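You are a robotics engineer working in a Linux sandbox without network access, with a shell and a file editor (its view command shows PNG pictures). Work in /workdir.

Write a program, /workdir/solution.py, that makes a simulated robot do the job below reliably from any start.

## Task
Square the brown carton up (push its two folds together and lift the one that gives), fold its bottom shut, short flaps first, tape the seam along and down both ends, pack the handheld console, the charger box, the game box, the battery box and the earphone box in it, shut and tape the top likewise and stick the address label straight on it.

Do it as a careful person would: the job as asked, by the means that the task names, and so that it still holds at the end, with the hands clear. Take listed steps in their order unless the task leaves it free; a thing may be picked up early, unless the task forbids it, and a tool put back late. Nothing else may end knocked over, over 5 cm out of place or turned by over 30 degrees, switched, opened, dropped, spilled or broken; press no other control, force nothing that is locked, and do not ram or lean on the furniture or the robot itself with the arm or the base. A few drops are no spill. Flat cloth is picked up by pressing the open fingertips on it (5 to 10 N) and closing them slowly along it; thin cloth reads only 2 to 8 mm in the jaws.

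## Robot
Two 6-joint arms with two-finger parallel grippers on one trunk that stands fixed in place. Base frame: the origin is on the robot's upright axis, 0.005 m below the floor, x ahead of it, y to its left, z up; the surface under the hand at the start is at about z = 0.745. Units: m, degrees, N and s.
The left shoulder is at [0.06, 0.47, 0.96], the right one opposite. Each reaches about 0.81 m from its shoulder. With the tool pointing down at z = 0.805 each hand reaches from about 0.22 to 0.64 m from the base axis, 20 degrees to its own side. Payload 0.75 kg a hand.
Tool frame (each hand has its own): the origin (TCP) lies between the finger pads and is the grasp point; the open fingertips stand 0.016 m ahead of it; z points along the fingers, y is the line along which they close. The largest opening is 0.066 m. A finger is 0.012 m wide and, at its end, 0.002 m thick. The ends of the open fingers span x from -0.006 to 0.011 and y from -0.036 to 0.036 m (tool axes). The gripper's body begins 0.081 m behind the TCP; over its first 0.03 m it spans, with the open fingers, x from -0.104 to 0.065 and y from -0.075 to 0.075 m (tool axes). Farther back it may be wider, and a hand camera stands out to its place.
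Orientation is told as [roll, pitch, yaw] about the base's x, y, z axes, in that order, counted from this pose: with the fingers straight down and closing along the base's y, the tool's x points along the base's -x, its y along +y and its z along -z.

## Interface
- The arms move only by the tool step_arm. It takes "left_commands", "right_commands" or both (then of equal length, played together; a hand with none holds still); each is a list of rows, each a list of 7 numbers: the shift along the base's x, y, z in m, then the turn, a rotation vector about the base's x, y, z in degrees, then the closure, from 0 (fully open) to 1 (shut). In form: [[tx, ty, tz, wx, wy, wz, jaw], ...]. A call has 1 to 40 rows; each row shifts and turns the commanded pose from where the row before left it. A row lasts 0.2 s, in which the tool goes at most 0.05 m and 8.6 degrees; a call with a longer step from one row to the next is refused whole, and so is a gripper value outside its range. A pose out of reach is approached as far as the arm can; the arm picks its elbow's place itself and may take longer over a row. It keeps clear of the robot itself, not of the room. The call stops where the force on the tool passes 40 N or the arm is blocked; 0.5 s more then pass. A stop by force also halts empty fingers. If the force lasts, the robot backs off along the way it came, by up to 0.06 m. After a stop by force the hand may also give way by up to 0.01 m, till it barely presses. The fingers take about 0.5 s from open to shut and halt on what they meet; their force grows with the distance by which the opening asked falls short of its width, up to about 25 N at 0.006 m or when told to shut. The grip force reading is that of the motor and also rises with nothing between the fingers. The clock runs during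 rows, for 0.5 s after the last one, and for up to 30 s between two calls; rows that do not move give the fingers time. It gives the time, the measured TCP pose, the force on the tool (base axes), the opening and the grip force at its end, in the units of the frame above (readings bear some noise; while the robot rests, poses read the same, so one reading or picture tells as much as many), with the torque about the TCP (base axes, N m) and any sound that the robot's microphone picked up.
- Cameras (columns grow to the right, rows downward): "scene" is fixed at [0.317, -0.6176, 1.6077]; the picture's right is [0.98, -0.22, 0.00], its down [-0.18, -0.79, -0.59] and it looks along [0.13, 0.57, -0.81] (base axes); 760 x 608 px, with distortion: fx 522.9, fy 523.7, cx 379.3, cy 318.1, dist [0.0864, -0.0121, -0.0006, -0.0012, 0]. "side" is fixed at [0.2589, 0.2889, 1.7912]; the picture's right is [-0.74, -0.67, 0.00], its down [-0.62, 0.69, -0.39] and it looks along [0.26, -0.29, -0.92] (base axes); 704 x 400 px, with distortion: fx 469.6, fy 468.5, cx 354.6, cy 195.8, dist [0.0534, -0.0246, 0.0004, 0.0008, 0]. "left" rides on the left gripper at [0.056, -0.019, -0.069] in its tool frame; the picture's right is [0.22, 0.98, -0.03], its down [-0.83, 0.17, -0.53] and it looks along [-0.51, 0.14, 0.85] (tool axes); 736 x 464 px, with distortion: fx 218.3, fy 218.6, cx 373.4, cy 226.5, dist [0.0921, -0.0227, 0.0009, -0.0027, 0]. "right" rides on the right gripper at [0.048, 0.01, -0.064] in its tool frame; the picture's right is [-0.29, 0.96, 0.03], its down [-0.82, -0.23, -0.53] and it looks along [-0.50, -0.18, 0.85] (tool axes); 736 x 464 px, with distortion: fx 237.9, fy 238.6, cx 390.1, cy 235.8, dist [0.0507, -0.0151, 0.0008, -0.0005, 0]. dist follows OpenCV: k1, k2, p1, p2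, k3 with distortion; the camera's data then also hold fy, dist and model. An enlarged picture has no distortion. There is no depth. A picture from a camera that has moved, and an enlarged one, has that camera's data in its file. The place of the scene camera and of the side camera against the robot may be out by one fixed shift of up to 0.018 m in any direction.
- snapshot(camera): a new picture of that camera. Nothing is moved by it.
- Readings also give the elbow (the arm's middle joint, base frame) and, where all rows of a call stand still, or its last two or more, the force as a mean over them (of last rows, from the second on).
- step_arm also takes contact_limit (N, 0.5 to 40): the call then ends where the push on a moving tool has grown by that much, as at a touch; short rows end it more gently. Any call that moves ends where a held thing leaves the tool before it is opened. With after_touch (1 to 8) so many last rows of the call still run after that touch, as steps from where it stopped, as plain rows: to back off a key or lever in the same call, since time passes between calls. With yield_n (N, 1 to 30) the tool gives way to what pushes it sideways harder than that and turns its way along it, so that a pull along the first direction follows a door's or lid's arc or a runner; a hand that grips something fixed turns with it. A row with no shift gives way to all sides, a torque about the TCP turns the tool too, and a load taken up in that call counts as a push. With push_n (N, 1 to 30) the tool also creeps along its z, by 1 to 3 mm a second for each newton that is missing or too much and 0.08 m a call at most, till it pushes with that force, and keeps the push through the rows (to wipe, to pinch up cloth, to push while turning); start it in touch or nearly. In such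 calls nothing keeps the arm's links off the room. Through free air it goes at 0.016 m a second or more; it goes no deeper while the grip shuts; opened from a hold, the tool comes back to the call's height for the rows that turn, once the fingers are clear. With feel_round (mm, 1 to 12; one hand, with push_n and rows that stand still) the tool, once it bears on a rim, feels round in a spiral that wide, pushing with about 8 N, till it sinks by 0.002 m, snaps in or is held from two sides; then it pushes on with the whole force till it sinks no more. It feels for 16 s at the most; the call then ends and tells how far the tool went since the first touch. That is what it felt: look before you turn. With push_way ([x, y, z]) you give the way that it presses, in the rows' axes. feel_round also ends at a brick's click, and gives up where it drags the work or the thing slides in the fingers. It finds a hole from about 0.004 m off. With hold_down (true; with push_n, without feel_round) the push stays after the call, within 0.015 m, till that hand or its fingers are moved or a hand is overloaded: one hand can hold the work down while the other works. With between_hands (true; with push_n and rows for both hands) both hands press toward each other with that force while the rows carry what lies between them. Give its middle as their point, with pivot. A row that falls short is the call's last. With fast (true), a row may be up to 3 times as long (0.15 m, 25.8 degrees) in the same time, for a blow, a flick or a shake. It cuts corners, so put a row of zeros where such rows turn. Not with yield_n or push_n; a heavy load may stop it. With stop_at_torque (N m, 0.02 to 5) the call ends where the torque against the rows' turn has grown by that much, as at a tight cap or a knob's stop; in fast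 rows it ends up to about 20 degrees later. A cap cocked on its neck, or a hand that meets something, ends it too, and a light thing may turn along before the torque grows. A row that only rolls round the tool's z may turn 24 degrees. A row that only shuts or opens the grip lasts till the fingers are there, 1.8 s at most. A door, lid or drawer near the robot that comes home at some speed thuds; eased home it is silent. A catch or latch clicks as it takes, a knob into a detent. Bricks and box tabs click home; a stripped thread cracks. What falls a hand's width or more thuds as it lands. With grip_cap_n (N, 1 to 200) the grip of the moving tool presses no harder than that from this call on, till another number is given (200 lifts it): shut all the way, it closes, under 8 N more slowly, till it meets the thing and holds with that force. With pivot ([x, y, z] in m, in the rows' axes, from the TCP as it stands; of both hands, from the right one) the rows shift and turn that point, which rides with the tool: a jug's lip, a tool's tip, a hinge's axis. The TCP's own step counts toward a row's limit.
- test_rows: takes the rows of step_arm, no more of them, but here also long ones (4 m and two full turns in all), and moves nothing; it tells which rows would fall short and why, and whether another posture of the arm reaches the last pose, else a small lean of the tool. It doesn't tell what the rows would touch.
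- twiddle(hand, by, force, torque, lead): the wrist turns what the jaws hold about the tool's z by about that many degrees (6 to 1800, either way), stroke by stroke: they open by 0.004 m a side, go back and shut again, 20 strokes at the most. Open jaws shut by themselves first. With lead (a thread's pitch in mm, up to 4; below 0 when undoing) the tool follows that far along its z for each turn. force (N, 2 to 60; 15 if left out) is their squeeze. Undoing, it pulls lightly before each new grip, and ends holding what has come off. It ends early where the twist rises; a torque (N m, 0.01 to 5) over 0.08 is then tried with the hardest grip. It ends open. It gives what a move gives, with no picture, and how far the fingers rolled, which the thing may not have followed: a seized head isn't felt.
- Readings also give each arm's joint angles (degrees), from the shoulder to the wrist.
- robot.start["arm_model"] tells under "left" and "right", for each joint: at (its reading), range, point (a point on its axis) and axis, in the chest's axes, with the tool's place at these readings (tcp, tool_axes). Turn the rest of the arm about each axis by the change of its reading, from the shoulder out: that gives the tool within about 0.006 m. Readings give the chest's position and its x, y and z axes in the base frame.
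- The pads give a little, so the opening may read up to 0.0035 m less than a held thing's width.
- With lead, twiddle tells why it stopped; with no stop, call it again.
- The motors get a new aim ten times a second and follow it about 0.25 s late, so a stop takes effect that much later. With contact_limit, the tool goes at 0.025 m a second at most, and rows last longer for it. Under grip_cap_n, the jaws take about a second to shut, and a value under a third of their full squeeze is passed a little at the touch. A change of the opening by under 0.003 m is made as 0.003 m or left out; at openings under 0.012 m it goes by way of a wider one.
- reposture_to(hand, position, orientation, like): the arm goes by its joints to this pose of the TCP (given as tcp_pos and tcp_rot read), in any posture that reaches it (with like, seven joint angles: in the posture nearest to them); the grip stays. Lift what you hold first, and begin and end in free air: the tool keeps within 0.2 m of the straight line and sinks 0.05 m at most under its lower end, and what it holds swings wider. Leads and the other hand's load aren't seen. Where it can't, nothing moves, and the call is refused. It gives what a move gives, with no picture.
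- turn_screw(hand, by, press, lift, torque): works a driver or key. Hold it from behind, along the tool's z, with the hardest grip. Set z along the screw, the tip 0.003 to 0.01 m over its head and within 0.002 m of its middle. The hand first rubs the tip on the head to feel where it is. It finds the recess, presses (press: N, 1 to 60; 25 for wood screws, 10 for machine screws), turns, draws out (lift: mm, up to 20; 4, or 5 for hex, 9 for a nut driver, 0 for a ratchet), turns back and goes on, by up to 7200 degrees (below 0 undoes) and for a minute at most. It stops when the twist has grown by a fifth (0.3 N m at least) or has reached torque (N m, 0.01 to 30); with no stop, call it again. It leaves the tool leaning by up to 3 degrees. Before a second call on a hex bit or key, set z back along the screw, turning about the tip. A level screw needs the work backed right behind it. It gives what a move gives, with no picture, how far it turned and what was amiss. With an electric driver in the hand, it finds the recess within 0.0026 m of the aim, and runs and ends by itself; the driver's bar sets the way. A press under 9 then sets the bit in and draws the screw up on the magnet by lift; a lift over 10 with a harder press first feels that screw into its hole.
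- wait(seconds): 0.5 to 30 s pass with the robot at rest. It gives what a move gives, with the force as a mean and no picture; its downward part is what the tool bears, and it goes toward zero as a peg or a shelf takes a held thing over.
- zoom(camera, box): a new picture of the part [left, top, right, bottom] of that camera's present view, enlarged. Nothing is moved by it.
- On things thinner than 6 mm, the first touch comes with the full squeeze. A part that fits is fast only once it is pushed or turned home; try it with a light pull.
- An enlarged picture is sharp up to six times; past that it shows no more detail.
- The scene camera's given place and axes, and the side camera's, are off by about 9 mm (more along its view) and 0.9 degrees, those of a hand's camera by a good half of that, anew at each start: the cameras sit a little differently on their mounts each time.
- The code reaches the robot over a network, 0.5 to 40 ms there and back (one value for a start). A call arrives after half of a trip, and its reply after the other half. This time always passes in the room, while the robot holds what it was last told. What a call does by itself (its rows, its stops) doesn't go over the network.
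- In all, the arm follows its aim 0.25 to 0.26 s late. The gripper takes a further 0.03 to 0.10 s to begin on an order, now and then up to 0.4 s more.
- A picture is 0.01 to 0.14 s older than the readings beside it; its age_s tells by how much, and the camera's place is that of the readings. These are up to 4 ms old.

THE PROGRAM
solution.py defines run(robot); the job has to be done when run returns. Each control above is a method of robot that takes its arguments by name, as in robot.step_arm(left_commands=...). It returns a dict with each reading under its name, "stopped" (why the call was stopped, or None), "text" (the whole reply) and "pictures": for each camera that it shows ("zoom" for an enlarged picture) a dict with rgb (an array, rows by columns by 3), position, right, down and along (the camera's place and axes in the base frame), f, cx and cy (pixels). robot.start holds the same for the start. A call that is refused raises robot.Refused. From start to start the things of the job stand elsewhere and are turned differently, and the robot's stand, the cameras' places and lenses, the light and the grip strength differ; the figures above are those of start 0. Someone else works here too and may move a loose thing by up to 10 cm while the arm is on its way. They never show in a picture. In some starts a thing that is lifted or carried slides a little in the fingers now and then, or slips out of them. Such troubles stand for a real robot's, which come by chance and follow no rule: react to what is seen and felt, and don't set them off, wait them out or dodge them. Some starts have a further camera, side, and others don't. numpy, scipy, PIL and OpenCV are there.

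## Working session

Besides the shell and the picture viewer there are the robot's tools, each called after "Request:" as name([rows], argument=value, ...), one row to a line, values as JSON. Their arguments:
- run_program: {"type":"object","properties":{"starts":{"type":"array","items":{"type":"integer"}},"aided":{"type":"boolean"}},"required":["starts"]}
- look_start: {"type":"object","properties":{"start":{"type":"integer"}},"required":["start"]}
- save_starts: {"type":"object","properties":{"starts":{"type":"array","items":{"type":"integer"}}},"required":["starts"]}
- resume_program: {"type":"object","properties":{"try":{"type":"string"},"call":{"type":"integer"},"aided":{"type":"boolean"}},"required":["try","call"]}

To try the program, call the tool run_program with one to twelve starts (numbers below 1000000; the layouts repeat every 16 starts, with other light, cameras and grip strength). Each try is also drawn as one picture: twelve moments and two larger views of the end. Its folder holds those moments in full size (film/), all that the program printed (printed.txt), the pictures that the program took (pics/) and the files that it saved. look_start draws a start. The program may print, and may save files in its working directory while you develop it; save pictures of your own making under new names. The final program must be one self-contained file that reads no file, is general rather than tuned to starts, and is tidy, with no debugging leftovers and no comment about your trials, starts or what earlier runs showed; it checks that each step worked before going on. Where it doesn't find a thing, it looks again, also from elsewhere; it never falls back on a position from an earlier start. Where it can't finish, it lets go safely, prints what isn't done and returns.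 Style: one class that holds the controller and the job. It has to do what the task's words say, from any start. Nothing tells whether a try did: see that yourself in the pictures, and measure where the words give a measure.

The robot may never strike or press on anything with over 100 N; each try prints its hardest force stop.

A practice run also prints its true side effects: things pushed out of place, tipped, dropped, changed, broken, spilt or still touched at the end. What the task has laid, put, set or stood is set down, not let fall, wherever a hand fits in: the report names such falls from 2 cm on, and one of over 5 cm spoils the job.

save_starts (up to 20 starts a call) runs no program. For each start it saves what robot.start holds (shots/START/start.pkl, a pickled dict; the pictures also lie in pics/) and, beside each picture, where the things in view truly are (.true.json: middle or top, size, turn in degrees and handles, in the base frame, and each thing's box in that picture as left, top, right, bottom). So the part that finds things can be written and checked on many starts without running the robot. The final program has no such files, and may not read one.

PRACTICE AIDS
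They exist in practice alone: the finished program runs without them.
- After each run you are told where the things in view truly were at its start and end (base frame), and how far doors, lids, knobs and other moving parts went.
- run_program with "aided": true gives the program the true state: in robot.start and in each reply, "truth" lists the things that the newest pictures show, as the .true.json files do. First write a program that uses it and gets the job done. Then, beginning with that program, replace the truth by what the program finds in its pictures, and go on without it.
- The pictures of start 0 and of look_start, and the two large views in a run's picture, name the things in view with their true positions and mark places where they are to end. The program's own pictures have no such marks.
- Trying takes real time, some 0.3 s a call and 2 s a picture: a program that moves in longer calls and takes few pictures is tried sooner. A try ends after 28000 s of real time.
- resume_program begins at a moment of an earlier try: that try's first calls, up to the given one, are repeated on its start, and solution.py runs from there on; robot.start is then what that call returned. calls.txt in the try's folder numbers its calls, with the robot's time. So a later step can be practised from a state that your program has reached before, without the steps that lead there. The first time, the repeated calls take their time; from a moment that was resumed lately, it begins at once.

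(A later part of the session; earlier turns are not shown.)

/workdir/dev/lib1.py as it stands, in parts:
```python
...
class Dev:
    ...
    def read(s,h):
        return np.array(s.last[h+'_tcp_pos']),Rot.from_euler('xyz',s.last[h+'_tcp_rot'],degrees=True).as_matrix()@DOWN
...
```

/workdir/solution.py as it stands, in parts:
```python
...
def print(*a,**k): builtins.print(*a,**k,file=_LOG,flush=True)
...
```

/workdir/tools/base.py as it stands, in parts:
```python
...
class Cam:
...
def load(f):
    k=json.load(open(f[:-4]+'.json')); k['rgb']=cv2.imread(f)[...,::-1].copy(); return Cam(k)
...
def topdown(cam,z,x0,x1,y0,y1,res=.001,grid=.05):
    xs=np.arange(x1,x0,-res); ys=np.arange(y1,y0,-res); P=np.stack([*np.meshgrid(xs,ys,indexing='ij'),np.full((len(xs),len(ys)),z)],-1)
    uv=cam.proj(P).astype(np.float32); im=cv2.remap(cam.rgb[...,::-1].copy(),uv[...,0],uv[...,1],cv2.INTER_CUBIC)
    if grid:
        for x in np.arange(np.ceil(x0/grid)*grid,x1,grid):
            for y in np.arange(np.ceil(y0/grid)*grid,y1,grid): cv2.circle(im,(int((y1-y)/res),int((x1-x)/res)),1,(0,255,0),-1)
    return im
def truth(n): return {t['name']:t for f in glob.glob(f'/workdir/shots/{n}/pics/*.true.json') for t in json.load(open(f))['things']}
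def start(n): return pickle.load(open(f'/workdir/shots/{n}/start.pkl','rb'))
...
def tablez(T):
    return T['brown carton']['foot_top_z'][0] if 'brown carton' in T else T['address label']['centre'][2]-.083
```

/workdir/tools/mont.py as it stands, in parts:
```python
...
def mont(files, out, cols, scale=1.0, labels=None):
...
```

```bash
cd /workdir && for f in e3 e4 e11 e13 e15 e19 e22 e26; do echo "#### $f"; cat dev/$f.py; done
```

```text
#### e3
def frame(d):
    c=d.T['brown carton']; a=np.radians(c['yaw']); u=np.array([np.cos(a),np.sin(a),0]); f=np.cross(Z,u)  # u: to the right, f: away
    C=np.array(c['centre']); C[2]=d.z0
    return C,u,f
def run(robot):
    d=Dev(robot); d.z0=d.T['brown carton']['foot_top_z'][0]
    C,u,f=frame(d); RL=aim(cs(-Z,u,10),f); RR=aim(cs(-Z,-u,10),-f)
    d.go(left=tip(C-0.05*u+0.05*Z,RL),right=tip(C+0.19*u+0.05*Z,RR)); d.settle('left','right')
    d.go(left=tip(C-0.05*u+0.008*Z,RL),right=tip(C+0.19*u+0.008*Z,RR),v=.015); d.show('press')
    d.go(left=tip(C-0.10*u+0.008*Z,RL),right=tip(C+0.14*u+0.008*Z,RR),v=.01); d.angles('drag')
    d.go(left=tip(C-0.10*u+0.04*Z,RL),right=tip(C+0.14*u+0.04*Z,RR),v=.02)
    C,u,f=frame(d); Lf=C-0.11*u; H=C+0.11*u; Rf=C+0.26*u
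    d.go(left=tip(Lf-0.015*u+.03*Z,RL),right=tip(Rf+0.015*u+.03*Z,RR),v=0.02); d.settle('left','right')
    d.go(left=tip(Lf-0.015*u,RL),right=tip(Rf+0.015*u,RR),v=0.01); d.show('down')
    d.save('a')
    d.go(left=tip(Lf-.005*u,RL),right=tip(Rf,RR),v=0.005); d.show('in'); d.angles()
    for ang in (0,5,10,20,30,45,60,75,90):
        RL=aim(cs(-Z,u,10+ang/2.6),f); sh=u*.07*(1-np.cos(np.radians(ang)))
        d.go(left=tip(Lf-.005*u+sh+.002*Z,RL),right=tip(H+sh+(0.135+min(ang,30)/2000)*cs(u,Z,ang)-min(ang,30)/3000*Z,RR),v=0.007); d.angles('a%d'%ang)
        if ang in (10,45,90): d.zoom('scene',H,0.25); d.show()
    d.save('b')
    d.snap('left'); d.snap('right')
    d.go(right=(d.des['right'][0]+0.1*u+0.03*Z,None),v=0.01); d.angles()
    d.zoom('scene',H,0.25); d.angles()
#### e4
def run(robot):
    d=Dev(robot,'011_start9/a')
    C,u,f=frame(d); L=C-0.117*u+.002*Z; H=C+0.11*u
    for ang,F in ((8,24),(12,16),(20,12),(30,9),(45,8),(60,8),(75,8),(90,8)):
        c=H+.15*cs(u,Z,ang); dg=unit(c-L); sh=u*.11*(1-np.cos(np.radians(ang)))
        RL=aim(cs(-Z,u,max(12,ang-42)),f); RR=aim(cs(-Z,-u,-8),-f)
        d.go(left=tip(L+sh+.003*Z*ang/90,RL)+(F*dg,),right=tip(c+sh+.007*u-.006*Z,RR)+(-F*dg,),v=.008); print(ang,wall(d),d.T['brown carton']['tilt'],d.last['left_wrist_force'],d.last['right_wrist_force'])
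        if ang in (45,90): d.zoom('scene',H+.05*Z,0.25); d.show()
    d.save('a')
    d.snap('left'); d.snap('right')
    for k in range(3):
        d.go(right=(d.des['right'][0]+0.03*u,None,None,0),left=(None,None,None,0),v=0.01); d.angles()
    d.call('wait',seconds=5); d.angles()
    d.zoom('scene',H,0.25)
#### e11
def run(robot):
    d=Dev(robot,'012_start9/a')
    d.go(right=(d.des['right'][0]+[0,-.09,0],None,None,0),left=(None,None,None,0),v=0.015)
    C,u,f=frame(d); H=C+.11*u; RL=aim(cs(-Z,f,48),-u); P=C-.113*f+.03*u; RR=aim(cs(-Z,-u,12),-f)
    pt=lambda ang:tip(H+.135*cs(u,Z,ang)+.006*cs(u,Z,ang-90),RR)
    fly(d,left=[(d.des['left'][0]+.12*Z,d.des['left'][1]),tip(P-.05*f+.12*Z,RL),tip(P-.03*f+.025*Z,RL)],right=[tip(H+.14*u+.14*Z,RR)]); d.show(); d.settle('left','right'); d.show(); d.go(right=tip(H+.135*u+.082*Z,RR))
    d.go(left=[tip(P+.015*Z,RL),tip(P+.002*Z,RL)+(-8*Z,)],v=.01); d.show('','left'); d.angles(); d.save('a')
    def to(a0,a1):
        d.go(right=[pt(a) for a in np.linspace(a0,a1,int(abs(a1-a0)/5)+1)[1:]],v=.02); print('cmd',a1,'wall',wall(d),d.T['brown carton']['centre'],d.T['brown carton']['yaw'],d.T['brown carton']['tilt'],d.last['right_wrist_force'])
    d.go(right=[tip(H+.085*u+.115*Z,RR),pt(80)],v=.015); a0=80
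    for a1 in (90,110,130,150,165):
        to(a0,a1); d.zoom('scene',H+.05*Z,.25)
        for back in (15,30,45,60):
            if a1-back>=60: to(a1-back+15,a1-back); a0=a1-back
    d.go(right=(d.des['right'][0]+.05*Z+.05*u,None)); d.angles(); d.call('wait',seconds=10); d.angles(); d.save('b')
#### e13
def run(robot):
    d=Dev(robot,'020_start9/b')
    C,u,f=frame(d); p,R=d.des['left']; P=np.array(d.T['brown carton back bottom flap']['centre'])-.012*f; RL=aim(cs(f,u,25),Z)
    d.go(left=[(p+.02*Z,R,None,0),(p+.03*Z-.04*f,R),(p+.1*Z-.06*f,R)],right=(d.des['right'][0]+[-.05,-.2,.08],None))
    fly(d,left=tip(P-.06*f,RL,.3)); d.settle('left'); d.show('','left'); d.snap('left')
    d.go(left=tip(P,RL),v=.015); d.go(left=[(None,None,1)]*4); d.show('','left'); d.angles(); d.zoom('scene',P,.3); d.save('a')
    E=C+.125*f; 
    for a,h in ((15,0),(40,0),(65,.01),(90,.05)):
        d.go(left=tip(E+rot(u,-a)@(P-E)-a/90*.26*f+h*Z+a/90*.05*Y,rot(u,-a)@RL),v=.015); d.angles(a); d.zoom('scene',C+.1*Z,.3)
    Q=np.array([.43,.075,d.z0+.225])
    d.go(left=tip(Q+.05*Z,Ry(-25)@DOWN),v=.015); d.angles(); d.show('','left'); d.zoom('scene',C+.1*Z,.3)
    d.go(left=tip(Q,Ry(-25)@DOWN),v=.008); d.angles(); d.show('','left')
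    d.go(left=[(None,None,0)]*3+[tip(Q+.05*Z,Ry(-25)@DOWN)]); d.angles(); d.zoom('scene',C+.1*Z,.3); d.snap('side'); parts(d); d.save('b')
#### e15
def run(robot):
    d=Dev(robot,'022_start9/a')
    C,u,f=frame(d); p,RL=d.des['left'];  P=p+.016*RL[:,2]; E=C+.125*f
    d.go(left=[tip(E+rot(u,-a)@(P-E)-a/90*.26*f+h*Z+a/90*.05*Y,rot(u,-a)@RL) for a,h in ((15,0),(40,0),(65,.01),(90,.03))],v=.02)
    R=Rz(-12)@rot(u,-92)@RL; Q=np.array([.485,.04,d.z0+.225])
    d.go(left=[tip(Q+.03*Z,R)],v=.02); d.go(left=tip(Q,R),v=.01); d.go(left=[(None,None,0)]*3+[tip(Q+.045*Z+.03*Y,R)]); d.angles(); d.snap('side')
    A,B=[np.array(d.T['brown carton %s bottom flap'%n]['pivot']) for n in('left','right')]; e=unit(B-A); print(A,B)
    N=lambda a,**k:dict(left=across(A,e,a,**k),right=across(B,-e,a,**k))
    fly(d,left=[tip(Q+.06*Z+.2*Y,R),N(-25)['left']],right=N(-25)['right']); d.settle('left','right'); d.show(); d.save('a'); a0=-10
    def test(L,a0):
      for a1 in L:
        d.go(**seq([N(a) for a in np.linspace(a0,a1,int(abs(a1-a0)/10)+1)])); a0=a1; d.angles(a1); print(d.last['left_wrist_force'],d.last['right_wrist_force'])
        if a1>=90: d.zoom('scene',(A+B)/2,.25); d.show()
    test((20,-10,45,0,70,10,95,20),-10)
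    d.call('wait',seconds=10); d.angles(); d.save('b')
    N=lambda a,**k:dict(left=along('left',A,e,a,**k),right=along('right',B,-e,a,**k))
    fly(d,**N(0,r=.08)); fly(d,**N(20)); test((110,30,135,30),20)
    d.call('wait',seconds=10); d.angles(); d.save('c')
#### e19
def run(robot):
    d=Dev(robot,'025_start9/c')
    A,B=[np.array(d.T['brown carton %s bottom flap'%n]['pivot']) for n in('left','right')]; e=unit(B-A); print(A,B)
    def al(h,H,e,a):
        p,R,j=along(h,H,e,a,tau=np.interp(a,[90,150],[25,12])); return tip(p+.016*R[:,2]+.02*X,rot(Y,-15)@R,1)
    N=lambda a,**k:dict(left=al('left',A,e,a),right=al('right',B,-e,a))
    def arc(a0,a1): ok=d.go(**seq([N(a) for a in np.linspace(a0,a1,int(abs(a1-a0)/10)+1)])); d.angles(a1); print(d.last['left_wrist_force'],d.last['right_wrist_force']); return ok
    arc(30,120); arc(120,135); arc(135,150); d.zoom('scene',(A+B)/2,.2); d.call('wait',seconds=5); arc(150,20)
    t=d.T['brown carton back bottom flap']; e=unit(t['axis']); e=e*np.sign(-e[1]); Q=np.r_[t['centre'][:2],d.z0+.225]; R=aim(cs(-Z,e,28),np.cross(Z,e))
    fly(d,left=[(d.des['left'][0]+[0,.05,.06],d.des['left'][1]),tip(Q+.05*Z,R,.3)],right=(d.des['right'][0]+[0,-.15,.05],d.des['right'][1])); d.settle('left')
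    d.go(left=[tip(Q,R)]+[(None,None,1)]*4+[tip(Q+.02*Z,R)],v=.015); d.angles()
    Q=np.array([.41,.06,d.z0+.225]); R=Rot.from_euler('x',-2,degrees=True).as_matrix()@aim(cs(-Z,X,28),Y)
    d.go(left=tip(Q+.02*Z,R)); d.go(left=[tip(Q,R)]+[(None,None,0)]*3+[tip(Q+.045*Z,R)],v=.012); d.snap('side'); d.angles()
    A,B=[np.array(d.T['brown carton %s bottom flap'%n]['pivot']) for n in('back','front')]; e=unit(B-A); print(A,B)
    N=lambda a,**k:dict(left=across(A,e,a,r=.055,**k),right=across(B,-e,a,r=.055,**k))
    fly(d,left=[tip(Q+.06*Z+.1*Y,R),N(-25)['left']],right=N(-25)['right']); d.settle('left','right'); d.save('a'); a0=-10
    for a1 in (10,20,35,50,70,90):
        if not arc(a0,a1): break
        a0=a1
        if a1 in(20,50,90): d.zoom('scene',(A+B)/2,.2)
    else:
        d.call('wait',seconds=5); d.show(); arc(90,20); d.save('b')
#### e22
def run(robot):
    d=Dev(robot); rng=np.random.default_rng(1); L=np.array([.8,.04,.87]); Q={}; rec=[]
    def keep(c,r=None):
        k=dict(r or d.snap(c)); k['rgb']=cv2.imencode('.png',k['rgb'])[1]; rec.append(dict(cam=c,pic=k,last={a:b for a,b in d.last.items() if a!='pictures'},fs=dict(d.fs),truth=dict(d.now)))
    for c,k in robot.start['pictures'].items(): keep(c,k)
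    for h,g in(('left',1),('right',-1)):
        k=d.cams[h]; al=d.cam0[h][1].T@k['along']; Q[h]=[]
        while len(Q[h])<44:
            q=rng.uniform([-85 if g>0 else -15,-25,35,-110,22,-160],[15 if g>0 else 85,55,140,110,110,160]); p,R,e,w=fk(h,q,True)
            if .25<p[0]<.56 and .14<g*p[1]<.5 and g*w[1]>.14 and .92<p[2]<1.1 and w[2]>.98 and R[2,2]<-.05 and unit(L-p)@R@al>np.cos(np.radians(42)): Q[h].append(q)
        S=[d.q[h]]
        while Q[h]: S.append(Q[h].pop(int(np.argmin([np.abs(q-S[-1]).max() for q in Q[h]]))))
        Q[h]=S[1:]
    fly(d,right=(np.array([.33,-.2,1.]),DOWN))
    for i in range(44):
        fly(d,**{h:fk(h,Q[h][i]) for h in SH}); d.call('wait',seconds=.5)
        for h in SH: keep(h)
    fly(d,left=(np.array([.25,.55,1.1]),DOWN),right=(np.array([.25,-.6,1.05]),DOWN))
    for c in ('scene','side'):
        keep(c)
        for P in ([.8,.04,.87],[.45,.4,.75],[.45,-.3,.78],[.45,.05,.75]):
            try: keep(c,d.zoom(c,P,.2))
            except Exception as e: print(e)
    pickle.dump(rec,open('rec.pkl','wb'))
#### e26
def run(robot):
    d=Dev(robot,'040_start9/a'); d.snap('side'); regrip(d); M,e,l=box(d); B=np.c_[e,l,Z]
    R=aim(cs(-Z,e,35),l); Q=M-.05*e
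    def to(u,h,t,F=0*Z,pic=0,FL=None):
        d.go(right=gunpose(d,M+u*e+h*Z,-e,t)+(None,4.5*Z+F),left=None if FL is None else (None,None,None,FL),v=.008,w=4); held=d.held
        if pic: d.zoom('scene',M+.0*e,.16)
        regrip(d,(u,h,t)); print('       Ftrue',np.round(force(d,'right')@B+4.5*Z,1),'M',np.round(d.last['right_moment']@B,2),np.round(joints(d.last,'right')))
        d.held=held
    to(.125,-.05,-50,-7*e,FL=-16*Z+6*e); to(.123,0,-45,-7*e); to(.121,.012,-35,-6*e); to(.117,.022,-25,-3*e,FL=-14*Z); to(.107,.02,-15); to(.105,.014,-5,-8*Z);  to(.07,.014,10,-8*Z,1); d.save('c')
    d.go(left=tip(Q+.03*Z,R)+(0,),v=.01); d.angles()
    R=aim(-Z-.65*l+.45*e,l); Q=M+.055*l
    d.go(left=[tip(Q+.04*Z-.03*e,R,1),tip(Q+.02*Z,R)]); d.go(left=tip(Q+.004*Z,R)+(-14*Z,),v=.01); d.save('d')
    to(0,.014,12,-8*Z); to(-.06,.014,15,-8*Z); to(-.105,.014,25,-8*Z,1); d.save('e')
    to(-.12,.014,35,-7*Z,FL=-16*Z-4*e); to(-.132,.008,45,-4*Z); to(-.132,-.008,52); to(-.123,-.01,57,7*e); to(-.123,-.03,57,7*e); to(-.123,-.05,57,7*e,1); d.save('f')
    to(-.125,-.05,50,6*e); to(-.125,-.05,40,5*e); to(-.127,-.05,33,4*e); d.save('g'); to(-.15,-.05,33); to(-.16,.03,20,pic=1)
    d.go(left=[tip(Q+.05*Z,R,0)+(0,)]); fly(d,right=gunpose(d,M+.1*e-.15*l+.08*Z,-e,-10)); fly(d,left=campose(d,'left',M-.22*e+.03*l+.1*Z,M-.13*e-.06*Z,e)); d.snap('left'); d.zoom('side',M,.15); d.save('h')
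```

```bash
cd /workdir && cat tools/base.py tools/dry.py tools/last.sh tools/mont.py; cat tmp/t_cal.py; ls runs; ls runs/041_start9; df -h /workdir | tail -1
```

```text
import re
src=open('/workdir/dev/lib0.py').read().split('import builtins')[0]
exec(src); exec(open('/workdir/dev/kin.py').read())
import sys; sys.path.insert(0,'/workdir/tools')
from mont import mont
from scipy.optimize import least_squares
class Cam:
    def __init__(s,k):
        s.p=np.array(k['position'],float); s.R=Rot.from_matrix(np.c_[k['right'],k['down'],k['along']]).as_matrix(); s.f=np.array([k['f'],k.get('fy',k['f'])]); s.c=np.array([k['cx'],k['cy']]); s.d=np.array(k.get('dist',[0]*5),float); s.rgb=k.get('rgb')
    def proj(s,P,dx=None):
        p,R=(s.p,s.R) if dx is None else (s.p+dx[:3]*1e-3,rmat(dx[3:6])@s.R)
        c=(np.asarray(P)-p)@R; z=np.maximum(c[...,2],1e-3); x,y=c[...,0]/z,c[...,1]/z; r=np.minimum(x*x+y*y,3.5); k1,k2,p1,p2,_=s.d; g=1+k1*r+k2*r*r
        return np.stack([x*g+2*p1*x*y*(r<3.5)+p2*(r+2*x*x)*(r<3.5),y*g+p1*(r+2*y*y)*(r<3.5)+2*p2*x*y*(r<3.5)],-1)*s.f+s.c
    def ray(s,uv):
        K=np.array([[s.f[0],0,s.c[0]],[0,s.f[1],s.c[1]],[0,0,1]]); n=cv2.undistortPoints(np.array(uv,float).reshape(-1,1,2),K,s.d).reshape(-1,2)
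        return np.c_[n,np.ones(len(n))]@s.R.T
    def onz(s,uv,z):
        r=s.ray(uv); return s.p+r*((z-s.p[2])/r[:,2:3])
def load(f):
    k=json.load(open(f[:-4]+'.json')); k['rgb']=cv2.imread(f)[...,::-1].copy(); return Cam(k)
def rect(c,yaw,a,b,z):
    u=Rz(yaw)@X; f=Rz(yaw)@Y; c=np.r_[c[:2],z]; P=[c+i*a/2*u+j*b/2*f for i,j in((-1,-1),(1,-1),(1,1),(-1,1))]; return [(P[i],P[(i+1)%4]) for i in range(4)]
def truth_segs(T):
    S=[]
    for n,t in T.items():
        if n=='brown carton':
            u=Rz(t['yaw'])@X; f=np.cross(Z,u); c=np.array(t['centre'])+.075*u; S+=rect(c,t['yaw'],.364,.251,c[2]+.008); c[2]+=.01
            for g in(-1,1):
                for e in(-.003,.003): S.append((c+(e-.035)*u+g*.05*f,c+(e-.035)*u+g*.125*f))
        elif 'foot_top_z' in t and 'gun' not in n and ('box' in n or 'board' in n or 'label' in n or 'handheld' in n) and t['centre'][1]>-.55: S+=rect(t['centre'],t['yaw'],*t['size'][:2],t['foot_top_z'][1])
    return S
def draw(im,cam,S,col,dx=None):
    for a,b in S:
        P=np.linspace(a,b,12)
        if ((P-cam.p)@cam.R[:,2]).min()<.02: continue
        cv2.polylines(im,[np.int32(np.clip(cam.proj(P,dx),-3000,3000)*8)],False,col,1,cv2.LINE_AA,3)
def topdown(cam,z,x0,x1,y0,y1,res=.001,grid=.05):
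    xs=np.arange(x1,x0,-res); ys=np.arange(y1,y0,-res); P=np.stack([*np.meshgrid(xs,ys,indexing='ij'),np.full((len(xs),len(ys)),z)],-1)
    uv=cam.proj(P).astype(np.float32); im=cv2.remap(cam.rgb[...,::-1].copy(),uv[...,0],uv[...,1],cv2.INTER_CUBIC)
    if grid:
        for x in np.arange(np.ceil(x0/grid)*grid,x1,grid):
            for y in np.arange(np.ceil(y0/grid)*grid,y1,grid): cv2.circle(im,(int((y1-y)/res),int((x1-x)/res)),1,(0,255,0),-1)
    return im
def truth(n): return {t['name']:t for f in glob.glob(f'/workdir/shots/{n}/pics/*.true.json') for t in json.load(open(f))['things']}
def start(n): return pickle.load(open(f'/workdir/shots/{n}/start.pkl','rb'))
import glob
def tablez(T):
    return T['brown carton']['foot_top_z'][0] if 'brown carton' in T else T['address label']['centre'][2]-.083
"""kinematic dry run of solution.py: dry.py start [resume pkl]"""
import sys,os,glob,runpy
exec(open('/workdir/tools/base.py').read())
st=pickle.load(open(f'/workdir/shots/{sys.argv[1]}/start.pkl','rb'))
T={t['name']:t for f in glob.glob(f'/workdir/shots/{sys.argv[1]}/pics/*.true.json') for t in json.load(open(f))['things']}
class R:
    class Refused(Exception): pass
    def __init__(s):
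        s.P={h:(np.array(st[h+'_tcp_pos']),DOWN) for h in SH}; s.q={h:joints(st,h) for h in SH}; s.t=0; s.w={h:.066 for h in SH}
        if len(sys.argv)>2:
            D=pickle.load(open('/workdir/runs/%s.pkl'%sys.argv[2],'rb')); s.P=dict(D['cmd']); s.q=dict(D['q']); T.update(D['T'])
        s.start=s.out()
    def out(s):
        r=dict(st); r['truth']=list(T.values()); r['time']=s.t; r['pictures']=dict(st['pictures'],zoom=st['pictures']['scene'])
        for h in SH:
            p,R=s.P[h]; q=ik(h,p,R,s.q[h]); s.q[h]=s.q[h] if q is None else q
            r[h+'_tcp_pos']=list(p); r[h+'_tcp_rot']=list(Rot.from_matrix(R@DOWN).as_euler('xyz',degrees=True)); r[h+'_joint angles']=list(np.insert(s.q[h]*SG[h],2,0)); r[h+'_width']=s.w[h]
        return r
    def step_arm(s,**k):
        for h in SH:
            rows=k.get(h+'_commands') or []
            for x in rows: s.P[h]=(s.P[h][0]+x[:3],rmat(x[3:6])@s.P[h][1]); s.w[h]=.066*(1-x[6]); q=ik(h,*s.P[h],s.q[h]); s.q[h]=s.q[h] if q is None else q
            if rows: n=len(rows)
        s.t+=.2*n+.5; return s.out()
    def __getattr__(s,n): return lambda **k:s.out()
os.chdir('/workdir/tmp'); r=R(); runpy.run_path('/workdir/solution.py')['run'](r); print('dry ok, %.0f s'%r.t)
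#!/bin/bash
# usage: last.sh cols scale [pattern]  -> prints log, montage of pics in tmp/m.png
cd /workdir; R=${RUN:-$(ls -dt runs/* | head -1)}; echo $R; cat $R/log.txt
python3 tools/mont.py tmp/m.png $1 $2 $(ls $R/pics/*.png | grep -v /000_ | grep -E "${3:-.}")
import sys, numpy as np, cv2
def mont(files, out, cols, scale=1.0, labels=None):
    ims=[cv2.imread(f) if isinstance(f,str) else f for f in files]
    ims=[cv2.resize(i,None,fx=scale,fy=scale,interpolation=cv2.INTER_AREA if scale<1 else cv2.INTER_CUBIC) for i in ims]
    h=max(i.shape[0] for i in ims); w=max(i.shape[1] for i in ims)
    rows=(len(ims)+cols-1)//cols
    M=np.zeros((rows*h,cols*w,3),np.uint8)
    for k,i in enumerate(ims):
        r,c=divmod(k,cols)
        M[r*h:r*h+i.shape[0],c*w:c*w+i.shape[1]]=i
        t=labels[k] if labels else (files[k][-28:] if isinstance(files[k],str) else str(k))
        cv2.putText(M,str(t),(c*w+3,r*h+14),0,0.45,(0,255,255),1)
    cv2.imwrite(out,M)
if __name__=='__main__':
    mont(sys.argv[4:],sys.argv[1],int(sys.argv[2]),float(sys.argv[3]))
import pickle,time,sys
exec(open('/workdir/src/a_head.py').read()+open('/workdir/src/b_core.py').read()); np.set_printoptions(precision=2,suppress=True,linewidth=200)
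class R: pass
for n in (9,8,3):
    rec=pickle.load(open(f'/workdir/runs/032_start{n}/rec.pkl','rb')); cal=np.load(f'/workdir/runs/032_start{n}/cal.npy'); ref=dict(left=cal[:6],right=cal[36:42])
    for sub in range(3):
        r=R(); r.start=dict(rec[0]['last'],pictures={x['cam']:x['pic'] for x in rec[:4]}); j=Job(r); shots=[]
        for i,x in enumerate(rec):
            if i>=92 or (i>=4 and (i//2)%4==sub):
                j.now=x['last']; shots.append((x['cam'],dict(x['pic'],rgb=cv2.imdecode(x['pic']['rgb'],1)),j.reading(x['cam']) if x['cam'] in HANDS else None))
        t=time.time(); c=j.adjust(shots); out=[]
        for h in HANDS:
            E=[(forward(h,q+j.offset[h]).place-forward(h,q+ref[h]).place)*1e3 for q in MIRROR[h]*np.array([[42,51,68,-7,66,-44],[29,15,109,77,50,-110],[80,24,63,-40,58,35],[20,25,110,0,40,0]])]
            out+=[j.offset[h]-ref[h],np.abs(E).max(0)]
        print(n,sub,round(time.time()-t),list(c.values()),*out)
import resource; print(resource.getrusage(0).ru_maxrss/1e3)
002_start0
003_start9
004_start8
004_start9
005_start9
006_start9
007_start9
008_start9
009_start9
010_start9
011_start9
012_start9
013_start8
014_start8
015_start8
016_start8
017_start8
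018_start8
019_start9
020_start9
021_start9
022_start9
023_start9
024_start9
025_start9
026_start9
027_start9
028_start9
029_start9
030_start9
031_start9
032_start3
032_start8
032_start9
033_start9
034_start9
035_start9
036_start9
037_start9
038_start9
039_start9
040_start9
041_start9
c.pkl
calls.txt
d.pkl
e.pkl
f.pkl
film
film.png
g.pkl
h.pkl
log.txt
pics
printed.txt
solution.py
/dev/vda        252G  2.6G   79G   4% /
```

View /workdir/start0/pics/000_scene.png

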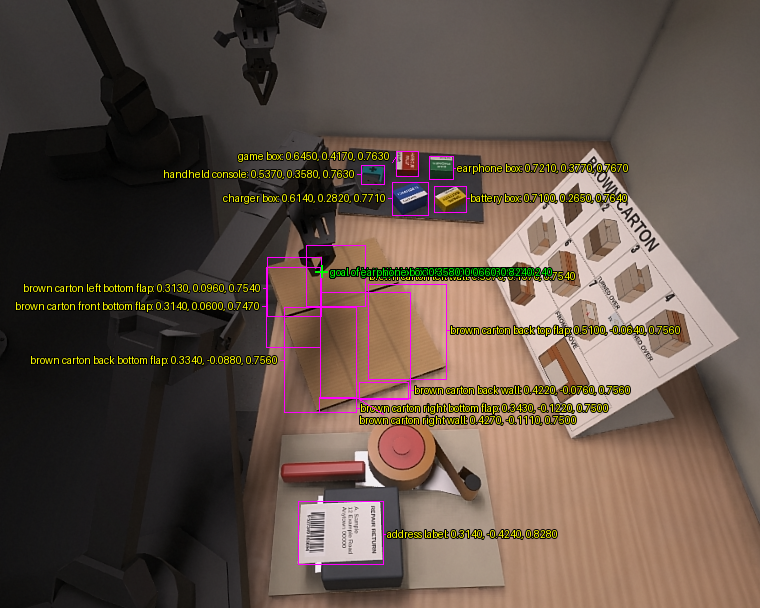

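```bash
cd /workdir && for r in 011 030 036 039 040; do echo "### $r"; sed -n '/^def run/,$p' runs/${r}_start9/solution.py; done; cat runs/011_start9/log.txt | head -30; cat runs/012_start9/log.txt | head -30; python3 -c "
import json
for t in json.load(open('shots/9/pics/'+[f for f in __import__('os').listdir('shots/9/pics') if 'scene.true' in f][0]))['things']: print({k:v for k,v in t.items() if k!='box'})"
```

```text
### 011
def run(robot):
    d=Dev(robot,'010_start9/a')
    for tl,tr in ((12,-8),(0,0),(20,20),(-8,12)):
        C,u,f=frame(d); Lf=C-0.11*u; H=C+0.11*u; Rf=C+0.26*u
        RL=aim(cs(-Z,u,tl),f); RR=aim(cs(-Z,-u,tr),-f)
        d.go(left=tip(Lf-0.015*u+.02*Z,RL),right=tip(Rf+0.015*u+.02*Z,RR),v=0.02); d.settle('left','right')
        L=Lf-0.007*u+(.001)*Z; R=Rf+0.007*u+(.002)*Z
        d.go(left=tip(L-.006*u,RL),right=tip(R+.006*u,RR),v=0.01)
        d.go(left=[tip(L,RL),tip(L,RL)+(22*u-4*Z,)],right=[tip(R,RR),tip(R,RR)+(-22*u-3*Z,)],v=0.005); d.show()
        for s,F in ((.006,26),(.012,30),(.016,34),(.02,38),(.024,42)):
            ok=d.go(right=tip(R+s*Z,RR)+(-F*u-3*Z,),left=tip(L+s/10*Z,RL)+(F*u-F/5*Z,),v=0.003); print(tl,tr,s,wall(d),d.T['brown carton']['tilt'],d.last['left_wrist_force'],d.last['right_wrist_force'])
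            if not ok or wall(d)>3 or d.last['left_wrist_force'][1]<8: break
        if wall(d)>3:
            d.save('a'); d.zoom('scene',H,0.25); return
        d.go(left=tip(L-.006*u,RL)+(0,),right=tip(R+.006*u+.005*Z,RR)+(0,),v=0.01)
### 030
def run(robot):
    d=Dev(robot,'029_start9/b'); M,e,l=box(d); W=M-.03*Z
    fly(d,**walls(W+.06*Z,l,.11)); d.go(**walls(W,l,.095)); d.go(**walls(W,l,.0785,6),v=.01)
    M=np.r_[.41,-.015,M[2]]; e=Rz(-38)@X; l=np.cross(Z,e); W=M-.03*Z
    d.go(**walls(W,l,.0785,6),w=4); d.go(**walls(W,l,.095)); d.go(left=tip(W+.095*l+.1*Z-.03*e,aim(-Z+.3*e-.1*l,e)),right=walls(W+.1*Z,l,.1)['right']); d.angles(); print(box(d))
    R=aim(cs(-Z,e,40),l); Q=M-.05*e
    G=np.array([.45,-.258,.777]); a=Rz(-1)@X; b=np.cross(Z,a); RG=aim(cs(-Z,a,35),-b); P=G-.034*a-.017*b-.008*Z
    fly(d,left=tip(Q+.08*Z,R),right=[tip(P+.2*Z,RG,.5),tip(P-.06*RG[:,2],RG)]); d.settle('left','right')
    d.go(left=[tip(Q+.03*Z,R),tip(Q+.002*Z,R)+(-14*Z,)],right=tip(P,RG),v=.012); d.angles(); d.show(); d.snap('side'); gun(d)
    d.go(right=[(None,None,1)]*4); gun(d); p,R=d.pose('right'); d.held=(R.T@(G-p),R.T@np.c_[a,b,Z])
    d.go(right=[(p+.02*Z,None,None,5*Z),(p+.2*Z,None)],v=.02); d.snap('side'); gun(d); d.show('','right'); d.save('a')
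    fly(d,right=[gunpose(d,M+.155*e+.02*Z,-e,-20),gunpose(d,M+.145*e-.045*Z,-e,-40)]); d.settle('right'); d.show(); d.zoom('side',M+.1*e,.2); d.zoom('scene',M+.1*e,.2); gun(d); d.snap('left'); d.snap('right'); d.save('b')
### 036
def run(robot):
    d=Dev(robot,'029_start9/b'); M,e,l=box(d); W=M-.03*Z
    fly(d,**walls(W+.06*Z,l,.11)); d.go(**walls(W,l,.095)); d.go(**walls(W,l,.0785,5),v=.01)
    M=np.r_[.385,.0,M[2]]; e=Rz(-40)@X; l=np.cross(Z,e); W1=M-.03*Z
    d.go(**seq([walls(W1+(W-W1)*a/37,Rz(a)@l,.0785,5) for a in np.linspace(37,0,10)]),w=4); d.angles(); d.go(**walls(W1,l,.095)); d.go(left=tip(W1+.095*l+.1*Z-.03*e,aim(-Z+.3*e-.1*l,e)),right=walls(W1+.1*Z,l,.1)['right']); M,e,l=box(d); print(M,e)
    R=aim(cs(-Z,e,35),l); Q=M-.04*e
    G=np.array([.45,-.258,.777]); a=Rz(-1)@X; b=np.cross(Z,a); RG=aim(cs(-Z,a,33),-b); P=G-.030*a-.017*b-.024*Z
    fly(d,left=tip(Q+.08*Z,R),right=[tip(P+.2*Z,RG,.5),tip(P-.07*RG[:,2],RG)]); d.settle('left','right')
    d.go(left=[tip(Q+.03*Z,R),tip(Q+.006*Z,R)+(-14*Z,)],right=tip(P,RG),v=.012); d.angles(); d.show(); d.snap('side'); gun(d)
    d.go(right=[(None,None,1)]*4); gun(d); p,R=d.pose('right'); d.held=(R.T@(G-p),R.T@np.c_[a,b,Z])
    d.go(right=[(p+.02*Z,None,None,5*Z),(p+.2*Z,None)],v=.02); d.snap('side'); regrip(d); d.show('','right'); d.save('a')
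    fly(d,right=[gunpose(d,M+.165*e+.03*Z,-e,-20),gunpose(d,M+.15*e-.05*Z,-e,-45)]); d.settle('right'); d.show(); d.snap('side'); regrip(d)
    def to(u,h,t,F=0*Z,pic=0):
        d.go(right=gunpose(d,M+u*e+h*Z,-e,t)+(None,5*Z+F),v=.008,w=4); held=d.held
        if pic: d.zoom('scene',M+.06*e,.12); d.zoom('side',M+.06*e,.14)
        regrip(d,(u,h,t))
        if F.any(): d.held=held
    to(.135,-.055,-45); d.save('b'); to(.125,-.055,-45,-2*e); to(.125,-.055,-45,-4*e); to(.125,-.055,-45,-6*e)
    to(.125,-.035,-45,-6*e); to(.125,-.015,-42,-6*e); to(.125,0,-38,-6*e); to(.121,.009,-30,-4*e-5*Z); to(.11,.014,-20,-8*Z); to(.09,.014,0,-8*Z);  to(.07,.014,10,-8*Z,1); d.save('c')
    d.go(left=tip(Q+.03*Z,R)+(0,),v=.01); d.angles()
    R=aim(-Z-.65*l+.45*e,l); Q=M+.06*l
    d.go(left=[tip(Q+.04*Z-.03*e,R,1),tip(Q+.02*Z,R)]); d.go(left=tip(Q+.005*Z,R)+(-12*Z,),v=.01); regrip(d); d.save('d')
    to(0,.014,15,-8*Z); to(-.06,.014,20,-8*Z); to(-.11,.014,30,-8*Z,1); d.save('e')
### 039
def run(robot):
    d=Dev(robot,'035_start9/b'); d.sync('left'); print(d.bias); d.bias={h:np.zeros(6) for h in SH}; d.snap('side'); regrip(d); M,e,l=box(d); d.show(); B=np.c_[e,l,Z]
    R=aim(cs(-Z,e,35),l); Q=M-.05*e
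    d.go(left=[tip(Q+.004*Z,R)+(-16*Z,)],v=.012); d.snap('side'); d.angles(); regrip(d); M,e,l=box(d)
    def to(u,h,t,F=0*Z,pic=0,FL=None):
        d.go(right=gunpose(d,M+u*e+h*Z,-e,t)+(None,4.5*Z+F),left=None if FL is None else (None,None,None,FL),v=.008,w=4); held=d.held
        if pic: d.zoom('scene',M+.0*e,.16); d.zoom('side',M+.0*e,.18)
        regrip(d,(u,h,t)); d.show('      ','right'); print('       Ftrue',np.round(force(d,'right')@B+4.5*Z,1),'M',np.round(d.last['right_moment']@B,2))
        d.held=held
    to(.125,-.055,-50,-8*e,FL=-16*Z+6*e); to(.125,-.035,-50,-9*e); to(.125,-.015,-50,-9*e,1); to(.125,0,-45,-9*e); to(.121,.009,-30,-7*e-7*Z); to(.11,.014,-15,-10*Z,FL=-14*Z); to(.09,.014,5,-10*Z);  to(.07,.014,10,-10*Z,1); d.save('c')
    d.go(left=tip(Q+.03*Z,R)+(0,),v=.01); d.angles()
    R=aim(-Z-.65*l+.45*e,l); Q=M+.055*l
    d.go(left=[tip(Q+.04*Z-.03*e,R,1),tip(Q+.02*Z,R)]); d.go(left=tip(Q+.004*Z,R)+(-16*Z,),v=.01); d.save('d')
    to(0,.014,12,-10*Z); to(-.06,.014,15,-10*Z); to(-.11,.014,30,-10*Z,1); d.save('e')
    to(-.121,.009,45,7*e-7*Z,FL=-18*Z-4*e); to(-.125,0,52,8*e); to(-.125,-.025,57,8*e); to(-.125,-.05,57,8*e,1); d.save('f')
    to(-.125,-.05,50,7*e); to(-.125,-.05,40,6*e); to(-.127,-.05,33,5*e,1); d.save('g'); to(-.15,-.05,33); to(-.2,-.03,33,pic=1)
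### 040
def run(robot):
    d=Dev(robot,'035_start9/b'); d.sync('left'); print(d.bias); d.bias={h:np.zeros(6) for h in SH}; d.snap('side'); regrip(d); M,e,l=box(d); d.show(); B=np.c_[e,l,Z]
    R=aim(cs(-Z,e,35),l); Q=M-.05*e
    d.go(left=[tip(Q+.004*Z,R)+(-16*Z,)],v=.012); d.snap('side'); d.angles(); regrip(d); M,e,l=box(d)
    def to(u,h,t,F=0*Z,pic=0,FL=None):
        d.go(right=gunpose(d,M+u*e+h*Z,-e,t)+(None,4.5*Z+F),left=None if FL is None else (None,None,None,FL),v=.008,w=4); held=d.held
        if pic: d.zoom('scene',M+.0*e,.16)
        regrip(d,(u,h,t)); d.show('      ','right'); print('       Ftrue',np.round(force(d,'right')@B+4.5*Z,1),'M',np.round(d.last['right_moment']@B,2))
        d.held=held
    to(.14,-.055,-45); to(.145,-.075,-50); d.anchor('right'); to(.135,-.055,-50); d.save('a'); to(.125,-.055,-50,-7*e,FL=-16*Z+6*e); to(.125,-.035,-50,-7*e); to(.125,-.015,-50,-7*e,1); to(.125,0,-45,-7*e); to(.121,.009,-30,-5*e-6*Z); to(.11,.014,-15,-8*Z,FL=-14*Z); to(.09,.014,5,-8*Z);  to(.07,.014,10,-8*Z,1); d.save('c')
    d.go(left=tip(Q+.03*Z,R)+(0,),v=.01); d.angles()
    R=aim(-Z-.65*l+.45*e,l); Q=M+.055*l
    d.go(left=[tip(Q+.04*Z-.03*e,R,1),tip(Q+.02*Z,R)]); d.go(left=tip(Q+.004*Z,R)+(-16*Z,),v=.01); d.save('d')
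    to(0,.014,12,-8*Z); to(-.06,.014,15,-8*Z); to(-.11,.014,30,-8*Z,1); d.save('e')
    to(-.121,.009,45,5*e-6*Z,FL=-18*Z-4*e); to(-.125,0,52,7*e); to(-.125,-.025,57,7*e); to(-.125,-.05,57,7*e,1); d.save('f')
    to(-.125,-.05,50,7*e); to(-.125,-.05,40,6*e); to(-.127,-.05,33,5*e,1); d.save('g'); to(-.15,-.05,33); to(-.2,-.03,33,pic=1)
 l [0.45  0.236 0.743] err [ 2.5 -1.2  1.8] [ 0.2 -0.2  1.6] F [-6 21  6] w 0.066 q [-26  36 100 -16  39  73] dq [ 3.  -0.9  0.9  1.6 -0.1 -1.2]
 r [ 0.456 -0.142  0.744] err [1.8 5.2 1.6] [ 0.2 -0.5 -1.9] F [ -5 -24   4] w 0.066 q [ 42  51  68  -7  66 -44] dq [-3.1 -0.5  1.2 -1.3  0.5  1.4]
12 -8 0.006 2.3 0 [-2.6, 25.1, 0.9] [-1.9, -24.7, -2.8]
12 -8 0.012 2.6 0 [-3.0, 25.5, -2.1] [1.1, -23.3, -4.7]
12 -8 0.016 4.8 0 [-3.4, 29.3, -2.7] [3.9, -25.2, -4.3]
SAVED a call 20 t 27.5
8 7.5 0 [8.1, 15.7, -5.5] [-9.1, -32.3, 4.6]
12 9.3 0 [-1.9, 15.7, -2.6] [10.8, -4.7, -4.6]
20 11.2 2 [-7.3, 14.0, 0.5] [0.1, -11.4, -4.3]
30 11.2 6 [-8.2, 14.8, 0.3] [-0.4, -10.8, -3.2]
45 43.1 1 [-7.9, 13.3, 0.5] [0.0, -7.3, -0.5]
 l [0.446 0.21  0.747] err [2.3 0.  3.4] [-0.1 -0.3  1.1] F [-8 13  0] w 0.066 q [-29  36  98 -16  40  69] dq [ 1.3 -0.9  1.  -0.  -0.3  0. ]
 r [ 0.458 -0.131  0.839] err [ 2.4 -0.6 -0.7] [-0.1 -0.2 -0.8] F [ 0 -7  0] w 0.066 q [ 43  45  61  -6  80 -47] dq [-1.5  0.5  1.5 -0.4 -0.8  0.7]
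60 61.9 2 [-5.4, 9.9, 1.6] [-3.5, -9.6, 1.4]
75 81.3 3 [1.6, 3.4, 2.6] [-7.9, -12.7, 5.0]
90 101.3 5 [-1.0, 2.2, 0.9] [-9.3, -11.8, 1.2]
 l [0.448 0.126 0.754] err [ 1.3 -6.2  8.8] [-0.5 -0.9  0.2] F [-1  2  1] w 0.066 q [-26  43 102 -82  42 131] dq [ 0.1 -1.1  0.3 -0.1 -0.6  0.1]
 r [ 0.452 -0.094  0.885] err [-2.8  7.8  0.6] [ 0.6 -0.4  0.4] F [ -9 -12   1] w 0.066 q [ 46  48  46  -6  91 -46] dq [-0.6 -2.   1.7 -0.1 -1.5  0. ]
SAVED a call 30 t 37.3
 backT=0 backW=96 leftB=0 leftT=0 leftW=83 rightB=0 rightT=0 rightW=83 ([0.45, 0.013, 0.748], -88.0, 3)
 backT=0 backW=110 leftB=0 leftT=0 leftW=69 rightB=0 rightT=0 rightW=69 ([0.452, 0.013, 0.748], -87.0, 2)
 backB=0 backT=0 backW=139 leftB=0 leftT=0 leftW=40 rightW=40 ([0.453, 0.012, 0.742], -88.0, 0)
 backB=0 backT=0 backW=139 leftB=0 leftT=0 leftW=40 rightW=40 ([0.453, 0.012, 0.742], -88.0, 0)
{'name': 'brown carton', 'centre': [0.445, 0.083, 0.742], 'size': [0.22, 0.101, 0.004], 'yaw': -89.0, 'tilt': 0, 'foot_top_z': [0.74, 0.744]}
{'name': 'handheld console', 'centre': [0.365, 0.463, 0.758], 'size': [0.12, 0.053, 0.019], 'yaw': -125.0, 'tilt': 0, 'foot_top_z': [0.748, 0.767]}
{'name': 'brown carton inside', 'top': [0.4, 0.082, 0.819], 'size': [0.208, 0.138], 'yaw': -89.0}
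{'name': 'charger box', 'centre': [0.446, 0.345, 0.766], 'size': [0.069, 0.051, 0.036], 'yaw': 147.0, 'tilt': 0, 'foot_top_z': [0.748, 0.784]}
{'name': 'game box', 'centre': [0.476, 0.452, 0.758], 'size': [0.075, 0.055, 0.019], 'yaw': -5.0, 'tilt': 0, 'foot_top_z': [0.748, 0.767]}
{'name': 'battery box', 'centre': [0.55, 0.344, 0.759], 'size': [0.064, 0.043, 0.021], 'yaw': -125.0, 'tilt': 0, 'foot_top_z': [0.748, 0.769]}
{'name': 'earphone box', 'centre': [0.582, 0.459, 0.762], 'size': [0.055, 0.055, 0.028], 'yaw': -120.0, 'tilt': 0, 'foot_top_z': [0.748, 0.776]}
{'name': 'address label', 'centre': [0.39, -0.376, 0.823], 'size': [0.076, 0.114, 0.0], 'yaw': -91.0, 'tilt': 0, 'foot_top_z': [0.823, 0.824]}
{'name': 'brown carton back bottom flap', 'centre': [0.359, -0.069, 0.751], 'handles': [[0.33, -0.105, 0.751]], 'moves': 'turns', 'axis': [0.02, -1.0, 0.0], 'pivot': [0.397, -0.068, 0.751], 'now': 0.0, 'shut_open': [90.0, 0.0]}
{'name': 'brown carton right bottom flap', 'centre': [0.363, -0.104, 0.744], 'handles': [[0.333, -0.08, 0.744]], 'moves': 'turns', 'axis': [-0.02, 1.0, -0.03], 'pivot': [0.402, -0.103, 0.744], 'now': -0.0, 'shut_open': [90.0, 0.0]}
{'name': 'brown carton back wall', 'centre': [0.448, -0.067, 0.751], 'moves': 'turns', 'axis': [-1.0, -0.02, 0.0], 'pivot': [0.45, -0.177, 0.749], 'now': 178.0, 'shut_open': [90.0, 0.0]}
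{'name': 'brown carton front bottom flap', 'centre': [0.356, 0.081, 0.742], 'handles': [[0.325, 0.116, 0.742]], 'moves': 'turns', 'axis': [-0.02, 1.0, 0.0], 'pivot': [0.394, 0.082, 0.742], 'now': 0.0, 'shut_open': [90.0, 0.0]}
{'name': 'brown carton right wall', 'centre': [0.448, -0.102, 0.744], 'moves': 'turns', 'axis': [-1.0, -0.02, 0.0], 'pivot': [0.447, -0.027, 0.744], 'now': 2.0, 'shut_open': [90.0, 0.0]}
{'name': 'brown carton left bottom flap', 'centre': [0.359, 0.116, 0.748], 'handles': [[0.33, 0.092, 0.749]], 'moves': 'turns', 'axis': [0.02, -1.0, 0.03], 'pivot': [0.397, 0.117, 0.748], 'now': 0.0, 'shut_open': [90.0, 0.0]}
{'name': 'brown carton left wall', 'centre': [0.444, 0.118, 0.748], 'moves': 'turns', 'axis': [-1.0, -0.02, 0.0], 'pivot': [0.445, 0.043, 0.749], 'now': 2.0, 'shut_open': [90.0, 0.0]}
{'name': 'brown carton back top flap', 'centre': [0.536, -0.065, 0.751], 'handles': [[0.566, -0.065, 0.751]], 'moves': 'turns', 'axis': [-0.02, 1.0, 0.0], 'pivot': [0.498, -0.066, 0.751], 'now': 0.0, 'shut_open': [90.0, 0.0]}
```

View /workdir/runs/041_start9/film.png

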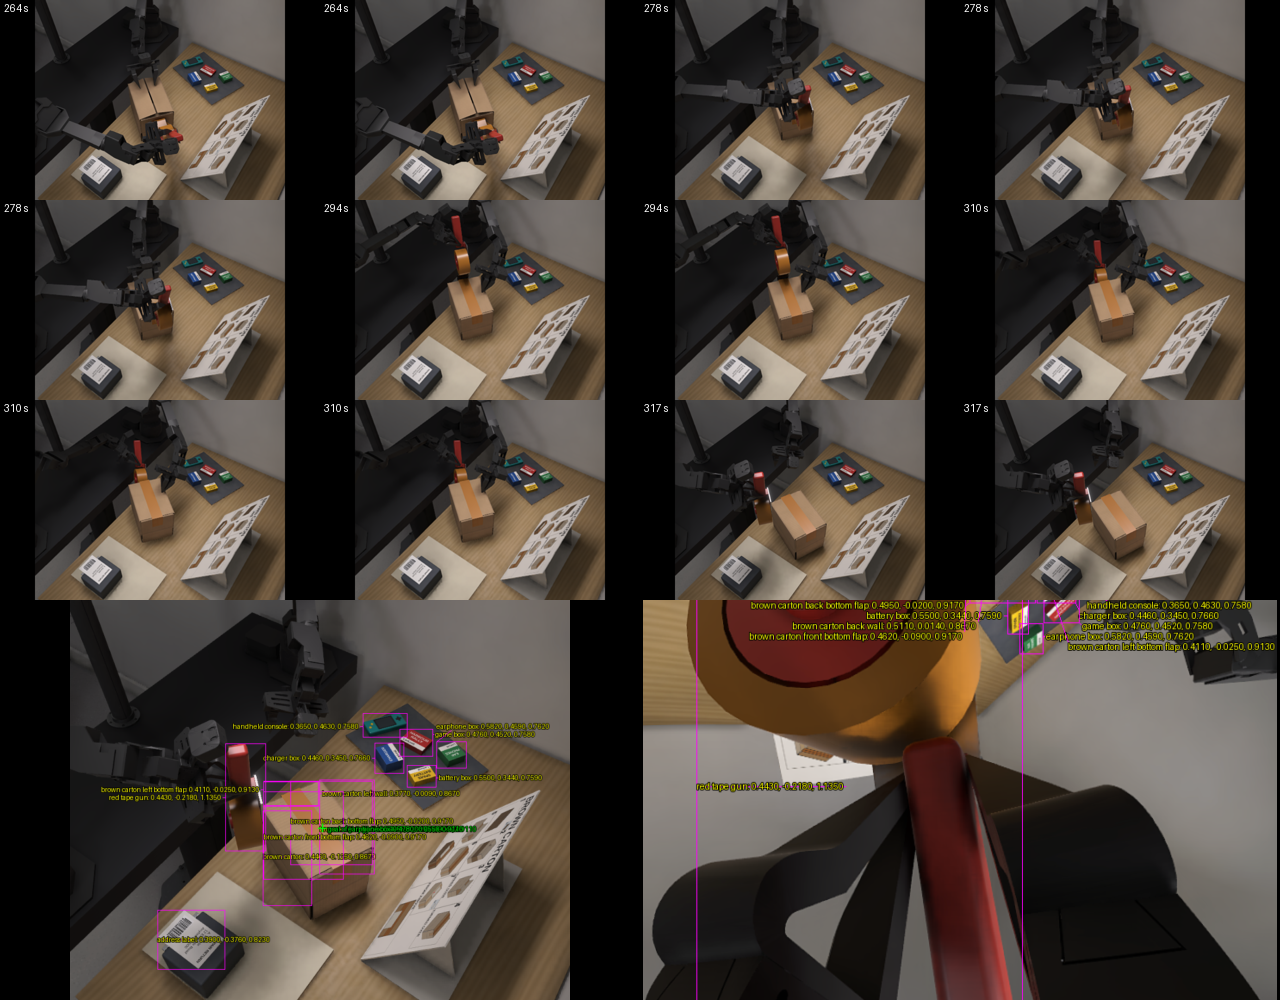

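```bash
cd /workdir && cat > tmp/lay.py <<'E'
exec(open('/workdir/tools/base.py').read())
ims=[]
for n in range(16):
    st=start(n); T=truth(n); z=tablez(T)
    A=[topdown(Cam(st['pictures'][c]),z+.008,.15,.9,-.6,.7,res=.0035,grid=0) for c in ('scene','side')]
    im=np.maximum(A[0],A[1]) if 0 else A[0]
    im=np.clip(im*(150/np.percentile(im,80)),0,255).astype(np.uint8)
    for x in (.3,.4,.5,.6,.7):
        for y in np.arange(-.4,.61,.1): cv2.circle(im,(int((.7-y)/.0035),int((.9-x)/.0035)),1,(0,255,0) if abs(y)>.01 else (255,0,0),-1)
    ims.append(im)
    print(n,z,[(k[:7],t['centre'][:2],t['yaw']) for k,t in T.items() if 'board' in k or k=='brown carton' or 'gun' in k or 'label' in k or 'leaf' in k])
mont(ims,'tmp/m.png',4,1.0)
E
python3 tmp/lay.py
```

```text
0 0.745 [('brown c', [0.402, 0.073], -82.0), ('address', [0.314, -0.424], -101.0)]
1 0.735 [('brown c', [0.496, 0.059], -115.0), ('address', [0.408, -0.401], -96.0), ('black j', [0.568, 0.354], -117.0)]
2 0.745 [('brown c', [0.488, 0.083], -103.0), ('address', [0.333, -0.416], -103.0)]
3 0.749 [('brown c', [0.487, 0.044], -101.0), ('address', [0.291, -0.361], -104.0), ('black j', [0.594, 0.367], -24.0), ('red tap', [0.376, -0.261], -14.0)]
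4 0.748 [('address', [0.354, -0.453], -106.0)]
5 0.744 [('brown c', [0.47, 0.054], -92.0), ('address', [0.418, -0.393], -88.0)]
6 0.738 [('brown c', [0.469, 0.156], -95.0), ('address', [0.461, -0.352], -83.0), ('black j', [0.413, 0.492], -84.0)]
7 0.74 [('brown c', [0.51, 0.07], -101.0), ('address', [0.345, -0.392], -92.0), ('red tap', [0.408, -0.276], -2.0)]
8 0.747 [('brown c', [0.452, 0.12], -93.0), ('address', [0.435, -0.358], -85.0), ('label f', [0.461, -0.356], -85.0), ('black j', [0.473, 0.452], 73.0), ('cream j', [0.495, -0.295], -85.0), ('red tap', [0.484, -0.235], 5.0)]
9 0.74 [('brown c', [0.445, 0.083], -89.0), ('address', [0.39, -0.376], -91.0)]
10 0.737 [('address', [0.409, -0.38], -86.0), ('black j', [0.587, 0.506], 84.0), ('red tap', [0.466, -0.253], 14.0)]
11 0.734 [('brown c', [0.381, 0.1], -90.0), ('address', [0.339, -0.36], -92.0), ('red tap', [0.402, -0.244], -2.0)]
12 0.744 [('brown c', [0.41, 0.162], -71.0), ('address', [0.408, -0.341], -72.0)]
13 0.743 [('brown c', [0.473, 0.128], -93.0), ('address', [0.422, -0.364], -88.0)]
14 0.735 [('brown c', [0.462, 0.116], -96.0), ('address', [0.341, -0.365], -101.0)]
15 0.742 [('brown c', [0.497, 0.157], -90.0), ('address', [0.415, -0.35], -85.0), ('red tap', [0.463, -0.227], 5.0)]
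```

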